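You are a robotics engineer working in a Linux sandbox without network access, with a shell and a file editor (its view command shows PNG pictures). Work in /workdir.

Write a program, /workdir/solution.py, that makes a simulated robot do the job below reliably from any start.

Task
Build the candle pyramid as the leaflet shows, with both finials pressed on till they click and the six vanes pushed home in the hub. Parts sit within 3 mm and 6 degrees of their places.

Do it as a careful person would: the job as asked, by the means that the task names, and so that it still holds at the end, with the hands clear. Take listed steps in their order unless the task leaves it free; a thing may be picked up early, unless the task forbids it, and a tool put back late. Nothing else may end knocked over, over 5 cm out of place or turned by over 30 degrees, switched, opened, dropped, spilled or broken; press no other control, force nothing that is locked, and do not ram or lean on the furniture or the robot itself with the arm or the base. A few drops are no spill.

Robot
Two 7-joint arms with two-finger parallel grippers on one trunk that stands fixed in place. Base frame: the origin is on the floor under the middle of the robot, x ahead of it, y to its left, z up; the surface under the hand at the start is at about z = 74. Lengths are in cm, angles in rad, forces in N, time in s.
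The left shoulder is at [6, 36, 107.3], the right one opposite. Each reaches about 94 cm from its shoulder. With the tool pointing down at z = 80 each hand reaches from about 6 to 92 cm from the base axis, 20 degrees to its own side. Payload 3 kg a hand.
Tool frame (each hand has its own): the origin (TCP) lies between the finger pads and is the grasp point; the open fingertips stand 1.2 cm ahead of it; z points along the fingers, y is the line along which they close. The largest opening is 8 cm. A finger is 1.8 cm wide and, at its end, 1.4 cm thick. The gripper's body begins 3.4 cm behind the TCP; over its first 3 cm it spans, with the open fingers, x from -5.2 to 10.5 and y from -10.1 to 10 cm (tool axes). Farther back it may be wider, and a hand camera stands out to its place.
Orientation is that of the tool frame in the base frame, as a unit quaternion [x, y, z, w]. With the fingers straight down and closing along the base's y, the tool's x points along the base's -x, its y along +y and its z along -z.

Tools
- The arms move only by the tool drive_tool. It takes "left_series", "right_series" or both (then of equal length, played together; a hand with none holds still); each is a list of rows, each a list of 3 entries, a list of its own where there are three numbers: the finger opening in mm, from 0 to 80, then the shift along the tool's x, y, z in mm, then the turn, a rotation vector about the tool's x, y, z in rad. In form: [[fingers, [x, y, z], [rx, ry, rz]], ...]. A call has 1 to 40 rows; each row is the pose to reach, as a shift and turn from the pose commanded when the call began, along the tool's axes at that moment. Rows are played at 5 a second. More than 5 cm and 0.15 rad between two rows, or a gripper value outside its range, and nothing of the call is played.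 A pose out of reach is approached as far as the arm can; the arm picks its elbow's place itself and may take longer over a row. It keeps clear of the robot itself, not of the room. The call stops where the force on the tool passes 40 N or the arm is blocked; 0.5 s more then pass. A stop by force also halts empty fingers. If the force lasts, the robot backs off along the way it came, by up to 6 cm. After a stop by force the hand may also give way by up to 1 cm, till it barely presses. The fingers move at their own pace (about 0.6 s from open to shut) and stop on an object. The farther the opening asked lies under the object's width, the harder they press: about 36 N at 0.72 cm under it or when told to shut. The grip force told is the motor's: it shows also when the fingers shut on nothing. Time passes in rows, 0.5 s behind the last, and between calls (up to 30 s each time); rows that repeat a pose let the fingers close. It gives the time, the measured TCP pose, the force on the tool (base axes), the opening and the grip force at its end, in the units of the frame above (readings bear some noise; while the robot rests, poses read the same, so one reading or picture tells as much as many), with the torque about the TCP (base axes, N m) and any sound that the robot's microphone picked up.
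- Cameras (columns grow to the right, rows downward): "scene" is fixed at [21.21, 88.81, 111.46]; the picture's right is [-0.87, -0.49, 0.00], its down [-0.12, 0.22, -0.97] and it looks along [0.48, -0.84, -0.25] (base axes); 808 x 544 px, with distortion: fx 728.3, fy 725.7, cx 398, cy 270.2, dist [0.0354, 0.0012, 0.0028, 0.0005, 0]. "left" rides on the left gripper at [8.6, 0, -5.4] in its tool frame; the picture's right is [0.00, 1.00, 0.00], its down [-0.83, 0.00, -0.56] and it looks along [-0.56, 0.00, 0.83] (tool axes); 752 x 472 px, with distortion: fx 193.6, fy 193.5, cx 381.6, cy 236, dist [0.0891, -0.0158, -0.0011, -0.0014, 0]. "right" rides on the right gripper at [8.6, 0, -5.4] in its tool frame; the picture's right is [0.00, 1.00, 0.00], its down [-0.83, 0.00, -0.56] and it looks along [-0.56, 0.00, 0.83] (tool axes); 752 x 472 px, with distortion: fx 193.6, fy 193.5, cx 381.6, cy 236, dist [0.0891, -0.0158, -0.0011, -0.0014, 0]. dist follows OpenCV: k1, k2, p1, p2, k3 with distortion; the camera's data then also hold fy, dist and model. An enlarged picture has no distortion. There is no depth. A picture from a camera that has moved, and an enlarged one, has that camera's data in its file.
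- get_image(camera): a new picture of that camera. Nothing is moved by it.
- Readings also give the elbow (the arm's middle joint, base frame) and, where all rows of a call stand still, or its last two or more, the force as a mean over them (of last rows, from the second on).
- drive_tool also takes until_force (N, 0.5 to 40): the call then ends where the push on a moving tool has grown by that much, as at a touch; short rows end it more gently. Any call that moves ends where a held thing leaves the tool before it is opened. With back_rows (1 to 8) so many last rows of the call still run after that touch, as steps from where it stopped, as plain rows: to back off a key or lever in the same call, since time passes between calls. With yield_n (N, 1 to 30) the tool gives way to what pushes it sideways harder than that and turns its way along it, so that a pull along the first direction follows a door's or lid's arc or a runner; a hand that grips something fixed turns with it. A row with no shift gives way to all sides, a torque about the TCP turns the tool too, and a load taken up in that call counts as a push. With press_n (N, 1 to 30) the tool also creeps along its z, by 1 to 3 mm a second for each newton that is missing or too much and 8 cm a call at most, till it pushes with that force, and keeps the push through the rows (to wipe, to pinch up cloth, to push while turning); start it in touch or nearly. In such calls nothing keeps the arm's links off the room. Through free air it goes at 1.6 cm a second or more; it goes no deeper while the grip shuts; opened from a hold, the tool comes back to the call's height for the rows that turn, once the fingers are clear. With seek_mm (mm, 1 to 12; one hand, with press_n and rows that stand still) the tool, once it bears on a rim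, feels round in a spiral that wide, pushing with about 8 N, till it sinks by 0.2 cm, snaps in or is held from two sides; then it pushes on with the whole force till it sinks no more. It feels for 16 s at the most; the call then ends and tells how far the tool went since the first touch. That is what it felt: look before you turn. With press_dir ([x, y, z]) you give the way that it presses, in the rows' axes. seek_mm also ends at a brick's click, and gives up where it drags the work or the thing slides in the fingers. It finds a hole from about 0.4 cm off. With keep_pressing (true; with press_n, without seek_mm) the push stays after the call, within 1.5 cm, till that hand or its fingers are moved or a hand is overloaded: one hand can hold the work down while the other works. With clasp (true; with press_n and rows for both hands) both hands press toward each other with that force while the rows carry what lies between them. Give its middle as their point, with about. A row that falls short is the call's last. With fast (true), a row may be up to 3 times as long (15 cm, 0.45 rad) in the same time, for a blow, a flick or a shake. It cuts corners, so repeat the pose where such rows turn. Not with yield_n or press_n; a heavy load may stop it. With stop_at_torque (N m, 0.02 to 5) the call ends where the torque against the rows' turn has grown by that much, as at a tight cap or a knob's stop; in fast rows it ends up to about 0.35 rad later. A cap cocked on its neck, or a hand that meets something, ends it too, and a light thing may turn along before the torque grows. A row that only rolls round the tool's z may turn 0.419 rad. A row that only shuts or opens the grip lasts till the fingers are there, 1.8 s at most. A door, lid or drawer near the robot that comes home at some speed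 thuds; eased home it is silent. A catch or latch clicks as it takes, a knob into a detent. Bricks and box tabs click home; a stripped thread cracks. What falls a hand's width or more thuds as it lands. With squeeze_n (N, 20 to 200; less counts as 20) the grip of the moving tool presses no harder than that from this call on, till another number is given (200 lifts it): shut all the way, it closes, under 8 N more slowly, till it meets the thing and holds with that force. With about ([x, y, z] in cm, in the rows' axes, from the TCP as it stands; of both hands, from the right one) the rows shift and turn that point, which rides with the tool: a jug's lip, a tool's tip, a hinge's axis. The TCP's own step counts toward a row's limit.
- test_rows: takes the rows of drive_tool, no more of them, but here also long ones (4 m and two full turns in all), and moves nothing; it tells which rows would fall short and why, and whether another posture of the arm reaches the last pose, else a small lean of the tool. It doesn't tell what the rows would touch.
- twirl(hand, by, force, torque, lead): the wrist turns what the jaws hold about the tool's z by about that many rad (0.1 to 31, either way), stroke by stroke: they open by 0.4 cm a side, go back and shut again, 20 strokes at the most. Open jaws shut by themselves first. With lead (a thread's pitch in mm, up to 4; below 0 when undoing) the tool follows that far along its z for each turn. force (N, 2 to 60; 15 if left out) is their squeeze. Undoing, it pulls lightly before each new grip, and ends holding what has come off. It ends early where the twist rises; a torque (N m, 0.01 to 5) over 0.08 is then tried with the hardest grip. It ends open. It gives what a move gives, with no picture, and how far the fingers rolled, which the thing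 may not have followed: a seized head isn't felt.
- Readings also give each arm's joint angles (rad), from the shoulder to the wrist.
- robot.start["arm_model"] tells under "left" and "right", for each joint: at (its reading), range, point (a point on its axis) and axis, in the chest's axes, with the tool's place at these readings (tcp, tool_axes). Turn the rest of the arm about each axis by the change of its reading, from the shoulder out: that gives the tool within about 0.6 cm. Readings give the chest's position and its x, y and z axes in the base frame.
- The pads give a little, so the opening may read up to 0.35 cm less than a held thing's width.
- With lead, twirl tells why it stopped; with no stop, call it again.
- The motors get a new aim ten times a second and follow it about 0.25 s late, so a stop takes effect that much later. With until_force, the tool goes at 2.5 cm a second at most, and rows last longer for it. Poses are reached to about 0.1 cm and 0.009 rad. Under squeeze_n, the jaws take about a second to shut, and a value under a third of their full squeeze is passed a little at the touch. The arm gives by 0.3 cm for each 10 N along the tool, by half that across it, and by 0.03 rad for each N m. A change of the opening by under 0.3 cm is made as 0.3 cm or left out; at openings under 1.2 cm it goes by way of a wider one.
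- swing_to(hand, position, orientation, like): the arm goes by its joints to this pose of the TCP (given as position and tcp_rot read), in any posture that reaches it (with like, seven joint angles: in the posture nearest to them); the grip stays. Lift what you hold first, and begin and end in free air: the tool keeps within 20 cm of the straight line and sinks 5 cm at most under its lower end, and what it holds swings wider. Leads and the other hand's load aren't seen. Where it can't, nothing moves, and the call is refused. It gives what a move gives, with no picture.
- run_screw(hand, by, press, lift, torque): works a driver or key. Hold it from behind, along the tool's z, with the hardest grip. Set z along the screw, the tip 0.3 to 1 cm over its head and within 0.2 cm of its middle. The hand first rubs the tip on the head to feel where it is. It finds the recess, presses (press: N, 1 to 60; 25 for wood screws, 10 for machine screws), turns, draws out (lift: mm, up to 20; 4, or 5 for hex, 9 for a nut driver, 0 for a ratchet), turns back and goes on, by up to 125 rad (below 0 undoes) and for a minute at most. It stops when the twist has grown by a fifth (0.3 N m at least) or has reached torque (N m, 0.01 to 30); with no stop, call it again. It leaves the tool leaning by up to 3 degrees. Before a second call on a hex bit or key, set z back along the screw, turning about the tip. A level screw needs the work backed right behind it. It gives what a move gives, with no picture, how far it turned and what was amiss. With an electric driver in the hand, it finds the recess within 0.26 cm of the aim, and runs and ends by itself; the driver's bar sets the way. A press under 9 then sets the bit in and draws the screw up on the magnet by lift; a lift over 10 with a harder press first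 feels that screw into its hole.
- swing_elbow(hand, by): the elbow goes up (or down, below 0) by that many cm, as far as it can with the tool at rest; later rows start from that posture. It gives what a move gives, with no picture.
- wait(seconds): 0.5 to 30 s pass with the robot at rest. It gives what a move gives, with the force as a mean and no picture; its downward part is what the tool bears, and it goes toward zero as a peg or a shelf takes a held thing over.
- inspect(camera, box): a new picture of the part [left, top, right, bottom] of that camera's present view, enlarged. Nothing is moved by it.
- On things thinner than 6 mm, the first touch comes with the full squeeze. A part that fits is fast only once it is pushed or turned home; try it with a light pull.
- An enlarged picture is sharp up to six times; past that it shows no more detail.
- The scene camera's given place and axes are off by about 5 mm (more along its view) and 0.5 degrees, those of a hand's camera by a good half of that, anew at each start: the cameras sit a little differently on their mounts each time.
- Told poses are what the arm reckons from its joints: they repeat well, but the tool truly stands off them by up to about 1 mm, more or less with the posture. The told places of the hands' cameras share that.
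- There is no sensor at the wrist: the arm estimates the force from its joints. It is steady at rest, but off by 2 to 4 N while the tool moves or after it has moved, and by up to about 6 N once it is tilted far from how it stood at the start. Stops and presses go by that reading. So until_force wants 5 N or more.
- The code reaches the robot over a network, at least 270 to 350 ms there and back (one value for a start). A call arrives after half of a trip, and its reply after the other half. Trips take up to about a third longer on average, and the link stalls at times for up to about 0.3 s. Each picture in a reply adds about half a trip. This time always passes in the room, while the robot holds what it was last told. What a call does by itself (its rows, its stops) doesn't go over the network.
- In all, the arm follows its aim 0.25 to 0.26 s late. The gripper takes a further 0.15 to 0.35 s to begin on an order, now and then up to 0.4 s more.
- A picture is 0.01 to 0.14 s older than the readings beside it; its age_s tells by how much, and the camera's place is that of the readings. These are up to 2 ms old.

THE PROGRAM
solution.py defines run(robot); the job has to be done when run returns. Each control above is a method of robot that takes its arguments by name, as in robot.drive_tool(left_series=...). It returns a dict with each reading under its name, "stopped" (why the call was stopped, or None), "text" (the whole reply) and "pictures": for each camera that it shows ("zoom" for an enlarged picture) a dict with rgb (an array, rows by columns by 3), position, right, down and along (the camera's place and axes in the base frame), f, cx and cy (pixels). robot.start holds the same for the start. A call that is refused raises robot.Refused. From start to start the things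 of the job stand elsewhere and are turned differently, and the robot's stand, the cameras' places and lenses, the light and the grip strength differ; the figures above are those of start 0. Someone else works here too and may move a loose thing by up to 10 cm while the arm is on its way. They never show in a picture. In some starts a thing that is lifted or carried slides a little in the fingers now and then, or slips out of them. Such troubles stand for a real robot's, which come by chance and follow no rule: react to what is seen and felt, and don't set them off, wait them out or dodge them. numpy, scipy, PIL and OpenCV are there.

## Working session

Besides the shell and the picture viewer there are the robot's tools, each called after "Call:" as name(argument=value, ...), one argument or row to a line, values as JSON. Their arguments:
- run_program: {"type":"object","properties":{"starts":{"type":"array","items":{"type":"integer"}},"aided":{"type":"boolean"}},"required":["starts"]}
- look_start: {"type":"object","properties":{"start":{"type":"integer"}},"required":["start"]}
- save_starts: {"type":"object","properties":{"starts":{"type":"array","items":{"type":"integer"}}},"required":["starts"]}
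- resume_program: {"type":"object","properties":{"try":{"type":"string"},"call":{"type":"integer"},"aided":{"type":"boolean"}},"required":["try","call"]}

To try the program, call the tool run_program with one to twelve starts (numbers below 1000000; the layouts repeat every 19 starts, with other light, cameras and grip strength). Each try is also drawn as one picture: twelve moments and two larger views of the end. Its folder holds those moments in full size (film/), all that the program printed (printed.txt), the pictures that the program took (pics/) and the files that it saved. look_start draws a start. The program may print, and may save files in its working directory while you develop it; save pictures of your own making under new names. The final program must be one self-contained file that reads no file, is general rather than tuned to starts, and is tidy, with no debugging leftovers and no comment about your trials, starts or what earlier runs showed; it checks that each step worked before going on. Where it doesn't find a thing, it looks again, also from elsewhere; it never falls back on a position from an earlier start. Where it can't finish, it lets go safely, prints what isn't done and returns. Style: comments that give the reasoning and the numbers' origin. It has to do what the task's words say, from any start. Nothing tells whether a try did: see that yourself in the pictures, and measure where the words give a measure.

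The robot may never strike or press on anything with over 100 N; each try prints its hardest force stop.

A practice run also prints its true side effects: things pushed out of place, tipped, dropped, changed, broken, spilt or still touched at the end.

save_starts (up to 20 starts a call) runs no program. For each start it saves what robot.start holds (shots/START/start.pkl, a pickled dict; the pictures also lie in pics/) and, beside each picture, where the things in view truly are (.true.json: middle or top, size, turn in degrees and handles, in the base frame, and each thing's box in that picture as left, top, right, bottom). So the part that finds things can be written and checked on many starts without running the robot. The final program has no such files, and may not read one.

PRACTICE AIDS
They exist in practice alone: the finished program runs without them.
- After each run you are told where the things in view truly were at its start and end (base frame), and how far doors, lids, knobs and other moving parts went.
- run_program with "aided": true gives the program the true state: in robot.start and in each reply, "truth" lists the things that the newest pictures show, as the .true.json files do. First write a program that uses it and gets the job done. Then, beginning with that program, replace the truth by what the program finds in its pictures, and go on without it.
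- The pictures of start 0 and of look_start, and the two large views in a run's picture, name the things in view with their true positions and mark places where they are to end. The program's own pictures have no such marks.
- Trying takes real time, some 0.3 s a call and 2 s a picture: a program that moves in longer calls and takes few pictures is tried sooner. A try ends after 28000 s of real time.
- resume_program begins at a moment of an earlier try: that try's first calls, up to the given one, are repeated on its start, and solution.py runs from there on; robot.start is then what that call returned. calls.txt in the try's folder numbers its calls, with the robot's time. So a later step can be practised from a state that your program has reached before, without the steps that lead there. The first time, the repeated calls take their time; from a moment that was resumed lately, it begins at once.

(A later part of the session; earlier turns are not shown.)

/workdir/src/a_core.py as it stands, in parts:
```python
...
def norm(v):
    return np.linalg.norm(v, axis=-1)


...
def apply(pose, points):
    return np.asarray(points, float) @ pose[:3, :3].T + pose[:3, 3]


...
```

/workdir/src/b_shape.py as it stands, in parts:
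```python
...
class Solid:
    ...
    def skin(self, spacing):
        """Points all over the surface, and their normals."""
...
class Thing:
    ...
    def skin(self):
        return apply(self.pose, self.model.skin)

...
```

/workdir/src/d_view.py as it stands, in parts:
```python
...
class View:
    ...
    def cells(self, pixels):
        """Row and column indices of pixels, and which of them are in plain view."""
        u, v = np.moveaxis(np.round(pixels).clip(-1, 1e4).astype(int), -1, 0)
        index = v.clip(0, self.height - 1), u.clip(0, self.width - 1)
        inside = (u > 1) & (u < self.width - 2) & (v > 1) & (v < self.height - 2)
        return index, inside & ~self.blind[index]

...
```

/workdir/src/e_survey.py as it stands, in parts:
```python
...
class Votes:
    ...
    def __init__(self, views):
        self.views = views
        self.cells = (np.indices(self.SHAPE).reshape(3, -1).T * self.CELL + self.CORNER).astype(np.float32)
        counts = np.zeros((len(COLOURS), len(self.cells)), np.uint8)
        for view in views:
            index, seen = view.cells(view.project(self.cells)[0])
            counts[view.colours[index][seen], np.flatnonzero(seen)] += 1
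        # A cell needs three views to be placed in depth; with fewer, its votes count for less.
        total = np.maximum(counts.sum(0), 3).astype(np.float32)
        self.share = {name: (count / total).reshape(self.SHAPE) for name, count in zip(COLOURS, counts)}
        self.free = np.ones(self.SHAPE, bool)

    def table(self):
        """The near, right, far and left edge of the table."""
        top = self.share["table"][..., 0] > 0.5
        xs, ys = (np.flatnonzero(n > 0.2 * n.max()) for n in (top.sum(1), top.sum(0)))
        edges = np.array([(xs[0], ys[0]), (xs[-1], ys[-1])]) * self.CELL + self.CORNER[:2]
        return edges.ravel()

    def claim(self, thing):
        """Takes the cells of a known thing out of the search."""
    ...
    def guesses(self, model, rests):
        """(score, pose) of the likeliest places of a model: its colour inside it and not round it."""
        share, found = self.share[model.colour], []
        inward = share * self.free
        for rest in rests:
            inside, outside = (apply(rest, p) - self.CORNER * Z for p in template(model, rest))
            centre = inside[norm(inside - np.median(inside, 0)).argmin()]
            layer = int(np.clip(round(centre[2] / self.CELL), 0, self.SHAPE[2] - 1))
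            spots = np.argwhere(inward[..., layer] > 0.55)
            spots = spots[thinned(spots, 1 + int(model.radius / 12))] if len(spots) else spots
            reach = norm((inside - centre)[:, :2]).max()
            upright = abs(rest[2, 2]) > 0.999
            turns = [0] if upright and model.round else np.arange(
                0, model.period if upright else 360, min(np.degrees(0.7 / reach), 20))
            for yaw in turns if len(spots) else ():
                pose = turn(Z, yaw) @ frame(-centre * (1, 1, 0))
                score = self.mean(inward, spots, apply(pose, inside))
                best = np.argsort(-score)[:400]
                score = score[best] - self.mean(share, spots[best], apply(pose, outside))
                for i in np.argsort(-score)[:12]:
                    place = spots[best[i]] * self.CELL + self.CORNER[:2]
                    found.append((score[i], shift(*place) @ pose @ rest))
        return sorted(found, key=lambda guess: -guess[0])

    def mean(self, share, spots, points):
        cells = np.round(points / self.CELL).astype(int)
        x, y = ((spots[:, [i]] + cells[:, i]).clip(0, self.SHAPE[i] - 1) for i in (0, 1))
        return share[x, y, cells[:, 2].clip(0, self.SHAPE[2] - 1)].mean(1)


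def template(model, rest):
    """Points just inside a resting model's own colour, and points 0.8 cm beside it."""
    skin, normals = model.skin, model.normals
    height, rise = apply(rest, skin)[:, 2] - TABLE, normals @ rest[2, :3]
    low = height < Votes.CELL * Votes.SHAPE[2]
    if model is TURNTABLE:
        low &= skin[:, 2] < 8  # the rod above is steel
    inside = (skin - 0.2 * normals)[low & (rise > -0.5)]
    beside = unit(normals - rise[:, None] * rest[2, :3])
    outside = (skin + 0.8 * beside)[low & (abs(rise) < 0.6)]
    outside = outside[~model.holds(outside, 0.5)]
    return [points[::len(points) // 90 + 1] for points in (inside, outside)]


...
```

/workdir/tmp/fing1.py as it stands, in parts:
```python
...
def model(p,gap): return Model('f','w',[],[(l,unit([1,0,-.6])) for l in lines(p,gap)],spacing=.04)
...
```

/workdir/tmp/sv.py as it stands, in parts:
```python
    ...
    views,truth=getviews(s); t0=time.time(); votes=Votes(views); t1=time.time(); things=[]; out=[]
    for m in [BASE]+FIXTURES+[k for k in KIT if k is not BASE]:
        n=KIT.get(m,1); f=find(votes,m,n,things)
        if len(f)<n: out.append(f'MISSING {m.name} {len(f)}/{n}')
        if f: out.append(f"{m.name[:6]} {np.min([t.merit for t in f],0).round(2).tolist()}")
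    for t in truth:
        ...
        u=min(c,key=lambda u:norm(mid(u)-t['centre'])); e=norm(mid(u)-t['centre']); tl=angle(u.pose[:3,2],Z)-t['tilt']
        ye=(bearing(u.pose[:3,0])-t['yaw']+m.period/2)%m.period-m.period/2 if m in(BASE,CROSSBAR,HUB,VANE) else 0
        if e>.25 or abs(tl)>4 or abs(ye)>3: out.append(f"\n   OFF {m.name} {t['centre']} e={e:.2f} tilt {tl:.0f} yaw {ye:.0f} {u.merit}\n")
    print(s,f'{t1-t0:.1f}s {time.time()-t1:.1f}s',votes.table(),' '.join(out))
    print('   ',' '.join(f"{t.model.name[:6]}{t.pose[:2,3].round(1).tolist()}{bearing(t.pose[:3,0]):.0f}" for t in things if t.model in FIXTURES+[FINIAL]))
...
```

```bash
cd /workdir && python3 - <<'EOF'
s=open('src/e_survey.py').read()
s=s.replace('''        self.free = np.ones(self.SHAPE, bool)

    def table(self):
        """The near, right, far and left edge of the table."""
        top = self.share["table"][..., 0] > 0.5
        xs, ys = (np.flatnonzero(n > 0.2 * n.max()) for n in (top.sum(1), top.sum(0)))
        edges = np.array([(xs[0], ys[0]), (xs[-1], ys[-1])]) * self.CELL + self.CORNER[:2]
        return edges.ravel()
''','''        top = self.share["table"][..., 0] > 0.5
        xs, ys = (np.flatnonzero(n > 0.2 * n.max()) for n in (top.sum(1), top.sum(0)))
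        self.table = np.array([(xs[0], ys[0]), (xs[-1], ys[-1])]) * self.CELL + self.CORNER[:2]
        self.free = np.zeros(self.SHAPE, bool)  # cells over the table that no known thing fills
        self.free[xs[0]:xs[-1] + 1, ys[0]:ys[-1] + 1] = True
''')
s=s.replace('''        share, found = self.share[model.colour], []
        inward = share * self.free
''','''        share, found = np.where(self.free, self.share[model.colour], np.nan), []
''')
s=s.replace("np.argwhere(inward[..., layer] > 0.55)","np.argwhere(share[..., layer] > 0.55)")
s=s.replace('''                score = self.mean(inward, spots, apply(pose, inside))
                best = np.argsort(-score)[:400]
                score = score[best] - self.mean(share, spots[best], apply(pose, outside))
''','''                score = self.mean(share, spots, apply(pose, inside), 0)
                best = np.argsort(-score)[:1500]
                score = score[best] - self.mean(share, spots[best], apply(pose, outside), 1)
''')
s=s.replace('''    def mean(self, share, spots, points):
''','''    def mean(self, share, spots, points, doubt):
        """The mean share at the points about each spot; where few cells are free it tends to doubt."""
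''')
s=s.replace('''        return share[x, y, cells[:, 2].clip(0, self.SHAPE[2] - 1)].mean(1)
''','''        votes = share[x, y, cells[:, 2].clip(0, self.SHAPE[2] - 1)]
        known = (~np.isnan(votes)).sum(1)
        lacking = (0.5 * len(points) - known).clip(0)
        return (np.nansum(votes, 1) + doubt * lacking) / (known + lacking)
''')
s=s.replace('''    if model is TURNTABLE:
        low &= skin[:, 2] < 8  # the rod above is steel
''','''    if model is TURNTABLE:
        low &= skin[:, 2] < 8  # the rod above is steel
    if model is LEAFLET:
        low &= height < 1.5  # higher up it is seen against walls of the same colour
''')
s=s.replace("centre = inside[norm(inside - np.median(inside, 0)).argmin()]\n            layer = int(np.clip(round(centre[2] / self.CELL), 0, self.SHAPE[2] - 1))\n            spots = np.argwhere(share[..., layer] > 0.55)",
"centre = inside[norm(inside - np.median(inside, 0)).argmin()]\n            layer = int(np.clip(round(centre[2] / self.CELL), 0, self.SHAPE[2] - 1))\n            spots = np.argwhere(self.share[model.colour][..., layer] > 0.55)")
open('src/e_survey.py','w').write(s)
s=open('tmp/sv.py').read()
s=s.replace("votes.table()","votes.table.ravel()").replace("[BASE]+FIXTURES+[k for k in KIT if k is not BASE]","[LEAFLET,BASE,CANDLE_RACK,POST_RACK,TURNTABLE,POST,VANE,RAILS,CROSSBAR,HUB,TREE,CANDLE,FINIAL]").replace("(BASE,CROSSBAR,HUB,VANE)","(BASE,CROSSBAR,VANE)")
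s=s.replace("""f"{m.name[:6]} {np.min([t.merit for t in f],0).round(2).tolist()}")""","""m.name[:2]+m.name[-1]+' '+'/'.join(str(int(100*x)) for x in np.min([t.merit for t in f],0)))""")
open('tmp/sv.py','w').write(s)
EOF
export OMP_NUM_THREADS=1; python3 tmp/sv.py 0 1 2 3 4 5 6 7 8 > tmp/o1.txt 2>&1 & python3 tmp/sv.py 9 10 12 13 14 15 16 17 18 > tmp/o2.txt 2>&1; wait; cat tmp/o1.txt tmp/o2.txt | grep -v '^ *$' | cut -c1-260
```

```text
0 0.9s 7.1s [ 29.5 -62.  108.5  59. ] let 41/38/74 bae 60/79/94 cak 71/93/84 pok 47/85/96 tue 47/85/95 pot 48/46/0 vae 48/42/17 vas 43/62/98 crr 81/91/93 hub 67/94/97 tre 59/73/97 cae 56/82/96 fil 80/57/91 
   OFF post [78.5, 30.0, 82.5] e=11.61 tilt 88 yaw 0 (0.48, 0.98, 1.0)
   OFF post [78.5, 35.0, 82.5] e=15.67 tilt 88 yaw 0 (0.48, 0.98, 1.0)
   OFF vane [63.3, -23.0, 75.4] e=5.90 tilt 1 yaw -6 (0.58, 0.97, 0.98)
   OFF vane [63.6, -27.8, 75.4] e=10.69 tilt 1 yaw -1 (0.58, 0.97, 0.98)
    leafle[109.7, -34.4]91 candle[64.0, 25.5]-180 post r[78.5, 26.0]-0 vane r[64.1, -31.3]0 finial[67.6, -23.2]172 finial[49.7, -7.4]5
1 0.9s 7.6s [ 34.5 -57.  113.   63.5] let 49/54/74 bae 55/70/94 cak 69/68/82 pok 41/68/95 tue 50/74/95 pot 55/74/98 vae 64/39/0 vas 43/50/97 crr 75/87/93 hub 66/71/96 tre 61/69/93 cae 71/81/96 fil 73/47/98 
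   OFF tree [77.7, 40.0, 76.8] e=1.03 tilt 46 yaw 0 (0.61, 0.77, 0.93)
   OFF candle [66.4, 38.0, 77.7] e=0.79 tilt 0 yaw 0 (0.71, 0.84, 0.97)
   OFF candle [66.4, 33.0, 77.7] e=0.79 tilt 0 yaw 0 (0.73, 0.82, 0.96)
   OFF candle [66.4, 28.0, 77.7] e=0.80 tilt 0 yaw 0 (0.71, 0.86, 1.0)
   OFF candle [66.4, 23.0, 77.7] e=0.80 tilt 0 yaw 0 (0.77, 0.81, 0.96)
   OFF vane [68.3, -13.0, 75.4] e=40.84 tilt 6 yaw 109 (0.75, 0.52, 0.33)
   OFF vane [68.3, -18.0, 75.4] e=45.43 tilt 6 yaw 109 (0.75, 0.52, 0.33)
   OFF vane [68.3, -23.0, 75.4] e=50.10 tilt 6 yaw 109 (0.75, 0.52, 0.33)
    leafle[106.3, -21.2]2 candle[68.7, 30.5]180 post r[83.1, 30.6]0 vane r[69.2, -25.5]0 finial[72.8, -38.7]-76 finial[72.6, -13.7]140
2 0.8s 10.0s [ 20.  -62.5  99.   59. ] let 48/35/80 bae 59/75/93 cak 68/46/88 pok 48/57/96 MISSING turntable 0/1 pot 42/39/88 vae 56/35/45 vas 48/48/94 crr 88/83/94 hub 71/70/98 tre 56/64/92 cae 64/62/89 fil 70/56/74 
   OFF candle [51.4, 33.0, 77.7] e=0.29 tilt 0 yaw 0 (0.64, 0.72, 0.95)
   OFF candle [51.4, 28.0, 77.7] e=0.83 tilt 0 yaw 0 (0.64, 0.65, 0.96)
   OFF candle [51.4, 23.0, 77.7] e=0.81 tilt 0 yaw 0 (0.66, 0.62, 0.89)
   OFF candle [51.4, 18.0, 77.7] e=0.82 tilt 0 yaw 0 (0.68, 0.69, 1.0)
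   OFF post [68.5, 30.0, 82.5] e=5.01 tilt 0 yaw 0 (0.42, 0.46, 0.88)
   OFF post [68.5, 35.0, 82.5] e=0.38 tilt 0 yaw 0 (0.42, 0.46, 0.88)
   OFF vane [53.3, -23.0, 75.4] e=5.07 tilt 4 yaw 1 (0.59, 0.78, 0.98)
   OFF vane [57.2, -28.0, 75.2] e=10.77 tilt -10 yaw 5 (0.59, 0.78, 0.98)
    leafle[96.8, -13.2]93 candle[54.0, 23.3]-0 post r[68.6, 26.8]179 vane r[54.2, -30.5]-0 finial[43.3, -27.0]-175 finial[40.0, -29.1]-3
3 0.8s 7.1s [ 25. -62. 104.  59.] let 49/39/84 bae 60/86/93 cak 72/55/88 pok 46/43/96 tue 45/53/96 pot 56/35/64 vae 49/35/0 vas 37/42/89 crr 71/55/89 hub 66/79/100 tre 45/85/63 cae 67/82/91 fil 81/72/95 
   OFF turntable [73.4, 8.0, 82.3] e=0.39 tilt 3 yaw 0 (0.45, 0.53, 0.96)
   OFF post [73.5, 30.0, 82.5] e=54.07 tilt 90 yaw 0 (0.59, 0.41, 0.64)
   OFF post [73.5, 35.0, 82.5] e=58.92 tilt 90 yaw 0 (0.59, 0.41, 0.64)
   OFF crossbar [72.7, -29.5, 74.7] e=0.31 tilt 0 yaw -4 (0.71, 0.55, 0.89)
   OFF vane [58.3, -18.0, 75.4] e=25.01 tilt 3 yaw -0 (0.82, 0.97, 0.98)
   OFF vane [58.3, -23.0, 75.4] e=20.01 tilt 3 yaw -0 (0.82, 0.97, 0.98)
   OFF vane [58.3, -28.0, 75.4] e=15.01 tilt 3 yaw -0 (0.82, 0.97, 0.98)
    leafle[104.2, -20.0]87 candle[59.0, 23.7]0 post r[59.1, -29.4]-0 vane r[73.4, 25.5]0 finial[71.3, -5.0]0 finial[78.7, -6.5]-7
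4 0.8s 7.6s [ 34.5 -62.  113.5  59. ] let 50/36/85 bae 57/78/96 cak 70/59/87 pok 43/87/95 tue 48/77/95 pot 51/66/12 vae 44/45/60 vas 41/59/96 crr 68/86/88 hub 67/78/96 tre 59/72/95 cae 56/59/85 fil 71/53/96 
   OFF turntable [93.0, 26.5, 82.3] e=0.27 tilt 0 yaw 0 (0.48, 0.77, 0.95)
   OFF candle [66.4, 33.0, 77.7] e=0.80 tilt 0 yaw 0 (0.71, 0.73, 0.86)
   OFF candle [66.4, 28.0, 77.7] e=0.80 tilt 0 yaw 0 (0.66, 0.77, 0.85)
   OFF candle [66.4, 18.0, 77.7] e=0.80 tilt 0 yaw 0 (0.57, 0.59, 0.97)
   OFF post [83.5, 30.0, 82.5] e=12.09 tilt 90 yaw 0 (0.6, 0.82, 0.6)
   OFF post [83.5, 35.0, 82.5] e=16.10 tilt 90 yaw 0 (0.6, 0.82, 0.6)
   OFF vane [68.3, -18.0, 75.4] e=24.90 tilt 5 yaw 0 (0.61, 0.93, 1.0)
   OFF vane [68.3, -23.0, 75.4] e=19.90 tilt 5 yaw 0 (0.61, 0.93, 1.0)
   OFF vane [68.3, -28.0, 75.4] e=14.90 tilt 5 yaw 0 (0.61, 0.93, 1.0)
    leafle[113.6, -22.5]91 candle[68.9, 23.7]-0 post r[83.4, 27.0]-0 vane r[69.1, -30.4]0 finial[64.4, 35.7]-1 finial[72.5, -28.4]171
5 0.8s 7.0s [ 20. -57.  99.  64.] let 55/41/79 bae 61/84/94 cak 76/62/88 pok 54/76/96 tue 49/83/98 pot 42/41/91 vae 54/43/9 vas 45/70/96 crr 82/85/93 hub 74/78/100 tre 40/75/68 cae 61/81/95 fil 80/60/89 
   OFF post [68.5, 35.0, 82.5] e=4.98 tilt 0 yaw 0 (0.49, 0.78, 1.0)
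   OFF vane [53.3, -13.0, 75.4] e=10.01 tilt 0 yaw -0 (0.54, 0.96, 0.99)
   OFF vane [53.8, -17.8, 75.4] e=5.24 tilt 0 yaw -3 (0.54, 0.96, 0.99)
    leafle[99.0, -18.2]89 candle[54.1, 29.6]-0 post r[68.6, 31.0]180 vane r[54.2, -25.5]0 finial[59.4, 14.5]9 finial[57.7, -13.7]-30
6 0.9s 7.1s [ 25. -57. 104.  64.] let 49/37/82 bae 57/89/93 cak 68/68/87 pok 49/48/96 tue 53/84/97 pot 54/41/59 vae 43/44/81 MISSING vane rails 0/1 crr 80/88/95 hub 68/75/95 tre 54/77/74 cae 66/76/93 fil 71/63/79 
   OFF tree [78.3, 38.5, 76.8] e=0.31 tilt 0 yaw 0 (0.54, 0.77, 0.74)
   OFF candle [56.4, 23.0, 77.7] e=0.79 tilt 0 yaw 0 (0.76, 0.76, 1.0)
   OFF post [73.5, 35.0, 82.5] e=54.15 tilt 92 yaw 0 (0.57, 0.41, 0.72)
   OFF post [73.5, 40.0, 82.5] e=58.99 tilt 92 yaw 0 (0.57, 0.41, 0.72)
   OFF vane [58.3, -18.0, 75.4] e=3.48 tilt 14 yaw 120 (0.57, 0.47, 0.91)
   OFF vane [58.3, -23.0, 75.4] e=8.08 tilt 14 yaw 120 (0.57, 0.47, 0.91)
    leafle[104.1, -14.0]88 candle[59.0, 29.7]-0 post r[59.1, -27.5]-0 finial[45.7, -26.6]1 finial[70.0, -19.8]42
7 0.8s 7.3s [ 34.5 -67.  113.   54. ] let 40/38/81 bae 60/61/92 cak 69/61/87 pok 43/38/85 tue 55/79/95 pot 56/40/36 vae 62/40/6 vas 40/36/86 crr 71/67/87 hub 61/66/96 tre 61/73/98 cae 68/72/92 fil 61/54/93 
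   OFF candle [66.4, 28.0, 77.7] e=0.80 tilt 0 yaw 0 (0.77, 0.81, 0.92)
   OFF candle [66.4, 23.0, 77.7] e=0.80 tilt 0 yaw 0 (0.72, 0.81, 0.98)
   OFF candle [66.4, 18.0, 77.7] e=0.80 tilt 0 yaw 0 (0.72, 0.72, 0.96)
   OFF post [83.5, 25.0, 82.5] e=58.50 tilt 91 yaw 0 (0.57, 0.4, 0.36)
   OFF post [83.5, 30.0, 82.5] e=63.36 tilt 91 yaw 0 (0.57, 0.4, 0.36)
   OFF crossbar [82.9, -49.1, 74.7] e=0.80 tilt 0 yaw 1 (0.71, 0.67, 0.87)
   OFF hub [79.8, -29.3, 75.2] e=0.32 tilt 0 yaw 0 (0.61, 0.66, 0.96)
   OFF vane [68.5, -22.4, 75.4] e=25.83 tilt 7 yaw -4 (0.69, 0.91, 0.99)
   OFF vane [68.3, -28.0, 75.4] e=20.23 tilt 7 yaw -0 (0.69, 0.91, 0.99)
   OFF vane [68.3, -33.0, 75.4] e=15.23 tilt 7 yaw -0 (0.69, 0.91, 0.99)
    leafle[113.6, -28.5]91 candle[68.9, 20.6]180 post r[69.1, -32.6]0 vane r[83.6, 18.7]-0 finial[73.0, -22.4]-24 finial[65.9, -32.4]-54
8 0.8s 7.6s [ 24.5 -56.5 103.5  64. ] let 51/43/87 bae 59/72/93 cak 74/89/85 pok 51/67/95 tue 56/75/96 pot 48/80/97 vae 51/45/0 vas 46/61/97 crr 87/94/92 hub 72/73/99 tre 61/65/94 cae 51/75/85 fil 76/39/99 
   OFF turntable [85.2, 15.0, 82.3] e=0.29 tilt 1 yaw 0 (0.56, 0.75, 0.96)
   OFF tree [82.5, 24.1, 76.8] e=0.33 tilt 0 yaw 0 (0.61, 0.73, 0.94)
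   OFF post [73.5, 35.0, 82.5] e=4.84 tilt 0 yaw 0 (0.54, 0.8, 0.97)
   OFF vane [58.9, -12.9, 75.4] e=25.09 tilt 2 yaw 4 (0.63, 0.97, 0.99)
   OFF vane [58.3, -18.0, 75.4] e=19.98 tilt 2 yaw -0 (0.63, 0.97, 0.99)
   OFF vane [58.6, -22.9, 75.4] e=15.08 tilt 2 yaw 3 (0.63, 0.97, 0.99)
    leafle[103.9, -15.1]89 candle[58.9, 30.4]180 post r[73.2, 31.9]1 vane r[59.1, -25.4]0 finial[62.0, -13.8]-136 finial[62.7, -23.8]139
9 1.0s 8.0s [ 25.  -57.  103.5  63.5] let 51/39/87 bae 53/40/91 cak 71/83/84 pok 50/41/96 tue 56/84/96 pot 55/35/73 vae 60/47/0 MISSING vane rails 0/1 crr 81/86/95 hub 71/68/98 tre 57/74/97 cae 62/78/97 fil 78/64/95 
   OFF base [70.2, 2.1, 75.9] e=0.66 tilt 0 yaw 3 (0.53, 0.4, 0.91)
   OFF tree [71.6, 45.8, 76.8] e=0.32 tilt 0 yaw 0 (0.58, 0.78, 0.97)
   OFF candle [56.4, 38.0, 77.7] e=0.80 tilt 0 yaw 0 (0.72, 0.78, 1.0)
   OFF post [73.5, 35.0, 82.5] e=54.65 tilt 90 yaw 0 (0.55, 0.35, 0.82)
   OFF post [73.5, 40.0, 82.5] e=59.50 tilt 90 yaw 0 (0.55, 0.35, 0.82)
   OFF vane [58.3, -13.0, 75.4] e=0.27 tilt 2 yaw 1 (0.72, 0.86, 0.98)
   OFF vane [58.3, -18.0, 75.4] e=3.73 tilt 12 yaw 125 (0.61, 0.47, 1.0)
   OFF vane [58.3, -23.0, 75.4] e=8.51 tilt 12 yaw 125 (0.61, 0.47, 1.0)
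    leafle[103.8, -16.9]89 candle[59.0, 30.4]180 post r[59.2, -27.5]-0 finial[61.4, -39.9]26 finial[49.9, -7.5]-9
10 0.8s 7.6s [ 24.5 -57.  104.   64. ] let 48/36/88 bae 60/85/92 cak 72/62/86 pok 48/39/96 tue 46/75/95 pot 55/41/52 vae 47/37/36 MISSING vane rails 0/1 crr 71/94/98 hub 68/84/97 tre 56/76/100 cae 63/81/96 fil 79/57/89 
   OFF post [73.5, 35.0, 82.5] e=63.58 tilt 85 yaw 0 (0.6, 0.44, 0.62)
   OFF post [73.5, 40.0, 82.5] e=68.47 tilt 85 yaw 0 (0.6, 0.44, 0.62)
   OFF vane [58.8, -17.6, 75.4] e=3.24 tilt 1 yaw 134 (0.56, 0.37, 0.99)
   OFF vane [58.3, -23.0, 75.4] e=5.84 tilt 14 yaw -15 (0.49, 0.47, 0.65)
    leafle[103.7, -17.9]90 candle[59.0, 28.8]-0 post r[59.1, -27.4]-0 finial[70.9, -10.3]-1 finial[62.4, -17.0]-125
12 0.9s 7.8s [ 24.5 -67.  103.5  54. ] let 48/47/100 bae 61/77/94 cak 67/92/85 pok 49/45/93 tue 45/93/97 pot 56/49/0 vae 51/40/2 vas 45/47/99 crr 71/79/96 hub 68/76/100 tre 50/76/72 cae 64/84/91 fil 74/46/99 
   OFF post [73.5, 25.0, 82.5] e=9.63 tilt 91 yaw 0 (0.61, 0.49, 0.76)
   OFF post [73.5, 30.0, 82.5] e=13.04 tilt 91 yaw 0 (0.61, 0.49, 0.76)
   OFF vane [58.3, -23.0, 75.4] e=25.26 tilt 4 yaw -1 (0.64, 0.92, 0.99)
   OFF vane [58.3, -28.0, 75.4] e=20.26 tilt 4 yaw -1 (0.64, 0.92, 0.99)
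   OFF vane [58.5, -33.0, 75.4] e=15.26 tilt 4 yaw 4 (0.64, 0.92, 0.99)
    leafle[10.8, 30.0]-180 candle[59.0, 20.5]-180 post r[73.3, 20.5]2 vane r[59.1, -36.1]0 finial[62.7, -44.0]81 finial[61.4, -28.2]179
13 0.8s 7.4s [ 20.  -62.   98.5  59. ] let 47/35/90 bae 54/69/92 cak 73/50/88 pok 44/44/84 tue 55/70/96 pot 43/41/87 vae 61/36/3 vas 43/59/97 crr 88/92/98 hub 72/92/99 tre 59/83/96 cae 57/72/91 fil 79/45/99 
   OFF candle [51.4, 28.0, 77.7] e=0.83 tilt 0 yaw 0 (0.58, 0.72, 0.91)
   OFF candle [51.4, 23.0, 77.7] e=0.80 tilt 0 yaw 0 (0.64, 0.86, 0.96)
   OFF candle [51.4, 18.0, 77.7] e=0.81 tilt 0 yaw 0 (0.68, 0.87, 0.99)
   OFF post [68.5, 30.0, 82.5] e=7.58 tilt 86 yaw 0 (0.48, 0.45, 0.87)
   OFF post [68.5, 35.0, 82.5] e=9.74 tilt 86 yaw 0 (0.48, 0.45, 0.87)
   OFF vane [53.3, -18.0, 75.4] e=24.90 tilt 3 yaw -0 (0.62, 0.96, 1.0)
   OFF vane [53.3, -23.0, 75.4] e=19.90 tilt 3 yaw -0 (0.62, 0.96, 1.0)
   OFF vane [53.3, -28.0, 75.4] e=14.90 tilt 3 yaw -0 (0.62, 0.96, 1.0)
    leafle[99.4, -21.2]88 candle[53.8, 24.8]0 post r[68.0, 29.4]2 vane r[54.2, -30.4]0 finial[57.8, -23.1]165 finial[57.7, -18.0]166
14 0.8s 7.5s [ 29.5 -57.  108.5  63.5] let 46/38/88 bae 56/62/92 cak 69/81/86 pok 48/70/95 tue 41/67/95 pot 40/62/91 vae 45/36/18 vas 42/54/96 crr 69/75/93 hub 65/63/96 tre 56/71/92 cae 56/72/91 fil 71/56/97 
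   OFF tree [85.1, 6.1, 76.8] e=0.35 tilt 0 yaw 0 (0.57, 0.78, 0.92)
   OFF candle [61.4, 38.0, 77.7] e=0.84 tilt 0 yaw 0 (0.63, 0.73, 1.0)
   OFF candle [61.4, 28.0, 77.7] e=0.83 tilt 0 yaw 0 (0.68, 0.74, 0.97)
   OFF candle [61.4, 23.0, 77.7] e=0.84 tilt 0 yaw 0 (0.57, 0.78, 0.96)
   OFF post [78.5, 35.0, 82.5] e=4.82 tilt 0 yaw 0 (0.42, 0.62, 0.91)
   OFF hub [80.8, -18.9, 75.2] e=0.30 tilt 0 yaw 0 (0.65, 0.63, 0.96)
   OFF vane [63.3, -18.0, 75.4] e=5.01 tilt 3 yaw 1 (0.51, 0.77, 0.98)
   OFF vane [63.3, -23.0, 75.4] e=10.01 tilt 3 yaw 1 (0.51, 0.77, 0.98)
    leafle[108.4, -15.1]89 candle[64.0, 30.4]180 post r[78.4, 30.7]-0 vane r[64.0, -25.5]0 finial[67.5, -18.6]139 finial[67.4, -23.7]151
15 0.8s 8.1s [ 20.  -57.   98.5  64. ] let 55/42/86 bae 57/74/91 cak 74/91/85 pok 47/66/95 tue 42/42/97 pot 40/35/93 vae 41/36/59 vas 38/50/87 crr 79/69/90 hub 72/73/99 tre 40/55/88 cae 57/61/85 fil 71/71/96 
   OFF turntable [71.5, 23.8, 83.5] e=3.08 tilt 18 yaw 0 (0.42, 0.42, 0.97)
   OFF tree [72.2, 47.5, 76.8] e=1.00 tilt 45 yaw 0 (0.4, 0.55, 0.88)
   OFF candle [51.4, 28.0, 77.7] e=0.81 tilt 0 yaw 0 (0.68, 0.61, 0.94)
   OFF candle [51.4, 23.0, 77.7] e=0.80 tilt 0 yaw 0 (0.68, 0.76, 0.85)
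   OFF post [68.5, 35.0, 82.5] e=4.85 tilt 0 yaw 0 (0.51, 0.72, 0.97)
   OFF crossbar [70.1, -39.5, 74.7] e=0.82 tilt 0 yaw 0 (0.79, 0.69, 0.9)
   OFF vane [53.3, -18.0, 75.4] e=4.98 tilt 2 yaw -0 (0.55, 0.98, 0.99)
   OFF vane [53.3, -23.0, 75.4] e=6.24 tilt 1 yaw 111 (0.46, 0.39, 0.95)
    leafle[98.0, -15.6]87 candle[53.9, 30.4]180 post r[68.4, 31.9]-0 vane r[54.2, -29.7]0 finial[61.4, -30.6]10 finial[57.5, -23.7]147
16 0.9s 6.9s [ 20.  -57.   98.5  63.5] let 51/35/88 bae 65/71/93 cak 74/77/81 pok 48/57/95 tue 49/60/94 pot 43/60/99 vae 44/36/26 vas 45/65/97 crr 80/93/97 hub 75/76/99 tre 55/86/91 cae 51/77/85 fil 77/53/99 
   OFF turntable [74.7, 20.5, 82.0] e=0.36 tilt -2 yaw 0 (0.49, 0.6, 0.94)
   OFF tree [42.8, 32.1, 76.8] e=0.25 tilt 0 yaw 0 (0.66, 0.9, 0.98)
   OFF candle [51.4, 23.0, 77.7] e=0.80 tilt 0 yaw 0 (0.66, 0.81, 0.89)
   OFF post [68.5, 35.0, 82.5] e=0.27 tilt 0 yaw 0 (0.43, 0.6, 1.0)
   OFF post [68.5, 40.0, 82.5] e=0.33 tilt 0 yaw 0 (0.49, 0.7, 0.99)
   OFF vane [53.3, -18.0, 75.4] e=5.03 tilt 0 yaw -0 (0.52, 0.99, 0.99)
   OFF vane [53.3, -23.0, 75.4] e=10.02 tilt 0 yaw -0 (0.52, 0.99, 0.99)
    leafle[96.7, -8.5]94 candle[53.9, 30.3]-180 post r[68.2, 31.8]0 vane r[54.1, -25.5]0 finial[57.6, -23.2]166 finial[57.6, -28.2]-147
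17 0.8s 9.5s [ 24.5 -57.  103.5  64. ] let 33/36/100 bae 52/36/90 cak 69/70/83 pok 49/38/94 tue 56/50/92 pot 56/37/89 vae 44/47/0 vas 46/37/89 crr 77/73/97 hub 71/85/98 tre 59/60/93 cae 64/62/87 fil 76/53/95 
   OFF base [59.5, 0.6, 75.9] e=0.42 tilt 0 yaw -0 (0.52, 0.36, 0.9)
   OFF turntable [48.6, 48.4, 81.8] e=0.94 tilt 3 yaw 0 (0.57, 0.5, 0.92)
   OFF tree [66.0, 38.6, 76.8] e=0.81 tilt 39 yaw 0 (0.64, 0.6, 0.93)
   OFF candle [56.4, 38.0, 77.7] e=0.81 tilt 0 yaw 0 (0.7, 0.62, 0.97)
   OFF candle [56.4, 33.0, 77.7] e=0.80 tilt 0 yaw 0 (0.69, 0.67, 0.99)
   OFF candle [56.4, 28.0, 77.7] e=0.80 tilt 0 yaw 0 (0.68, 0.78, 0.98)
   OFF post [73.5, 35.0, 82.5] e=7.74 tilt 87 yaw 0 (0.62, 0.37, 0.89)
   OFF post [73.5, 40.0, 82.5] e=8.31 tilt 87 yaw 0 (0.62, 0.37, 0.89)
   OFF crossbar [73.2, -40.9, 74.7] e=0.78 tilt 0 yaw -1 (0.77, 0.73, 0.97)
   OFF vane [58.3, -13.0, 75.4] e=0.36 tilt 5 yaw 1 (0.54, 0.73, 0.99)
   OFF vane [58.3, -18.0, 75.4] e=5.00 tilt 5 yaw 1 (0.54, 0.73, 0.99)
   OFF vane [58.3, -23.0, 75.4] e=9.99 tilt 5 yaw 1 (0.54, 0.73, 0.99)
    leafle[10.8, -2.2]-180 candle[58.9, 30.5]180 post r[73.8, 31.6]177 vane r[59.6, -22.8]178 finial[62.5, -33.9]-42 finial[74.0, -4.0]-1
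18 0.9s 10.2s [ 20.  -57.5  99.   63.5] let 56/42/88 bae 56/82/91 cak 63/42/89 pok 45/42/92 MISSING turntable 0/1 pot 42/46/91 vae 43/41/46 vas 49/62/98 crr 80/97/94 hub 73/89/99 tre 63/74/92 cae 56/66/94 fil 68/73/84 
   OFF candle [51.4, 33.0, 77.7] e=0.80 tilt 0 yaw 0 (0.65, 0.69, 1.0)
   OFF candle [51.4, 28.0, 77.7] e=0.80 tilt 0 yaw 0 (0.7, 0.72, 1.0)
   OFF candle [51.4, 23.0, 77.7] e=0.80 tilt 0 yaw 0 (0.66, 0.8, 0.96)
   OFF post [68.5, 35.0, 82.5] e=4.90 tilt 0 yaw 0 (0.51, 0.68, 1.0)
   OFF vane [53.3, -13.0, 75.4] e=0.47 tilt 5 yaw -2 (0.48, 0.78, 0.97)
   OFF vane [53.3, -18.0, 75.4] e=4.89 tilt 5 yaw -2 (0.48, 0.78, 0.97)
   OFF vane [53.3, -23.0, 75.4] e=2.89 tilt 0 yaw 136 (0.43, 0.47, 0.98)
    leafle[97.2, -13.5]91 candle[54.0, 28.7]-0 post r[68.7, 31.9]2 vane r[54.3, -26.4]0 finial[40.4, -10.4]-33 finial[60.5, -36.7]-6
```

```bash
cd /workdir; ls; ls src tmp runs | head -120; wc src/*.py
```

```text
ba1.py
dev.py
dv.py
e1.py
e2.py
e3.py
e4.py
e5.py
e6.py
kin0.py
kin1.py
lib0.py
montage.py
pics
rect.py
runs
shots
solution.py
src
start0
tmp
runs:
002_start4
003_start0
004_start8
005_start3
006_start4
007_start13
007_start15
007_start16
007_start3
007_start6
007_start8
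008_start0
008_start1
008_start10
008_start12
008_start14
008_start17
008_start18
008_start2
008_start4
008_start5
008_start7
008_start9
009_start3

src:
a_core.py
b_shape.py
c_parts.py
d_view.py
e_survey.py

tmp:
a.png
b.png
ba1.pkl
ba2.pkl
ba2.py
c.png
candle.png
col.py
d.png
e.png
fing0.py
fing1.pkl
fing1.py
fing2.py
fing2reading.pkl
fing2told.pkl
finial.png
g1.py
g2.py
g3.py
g4.py
geo.py
h40.png
h70.png
hub.png
m.png
m2.png
o1.txt
o2.txt
post.png
sv.py
t.py
t1.py
tree.png
tt.png
   92   360  2621 src/a_core.py
  147   856  7100 src/b_shape.py
   81   673  4358 src/c_parts.py
  154  1108  8648 src/d_view.py
  181  1150  9143 src/e_survey.py
  655  4147 31870 total
```

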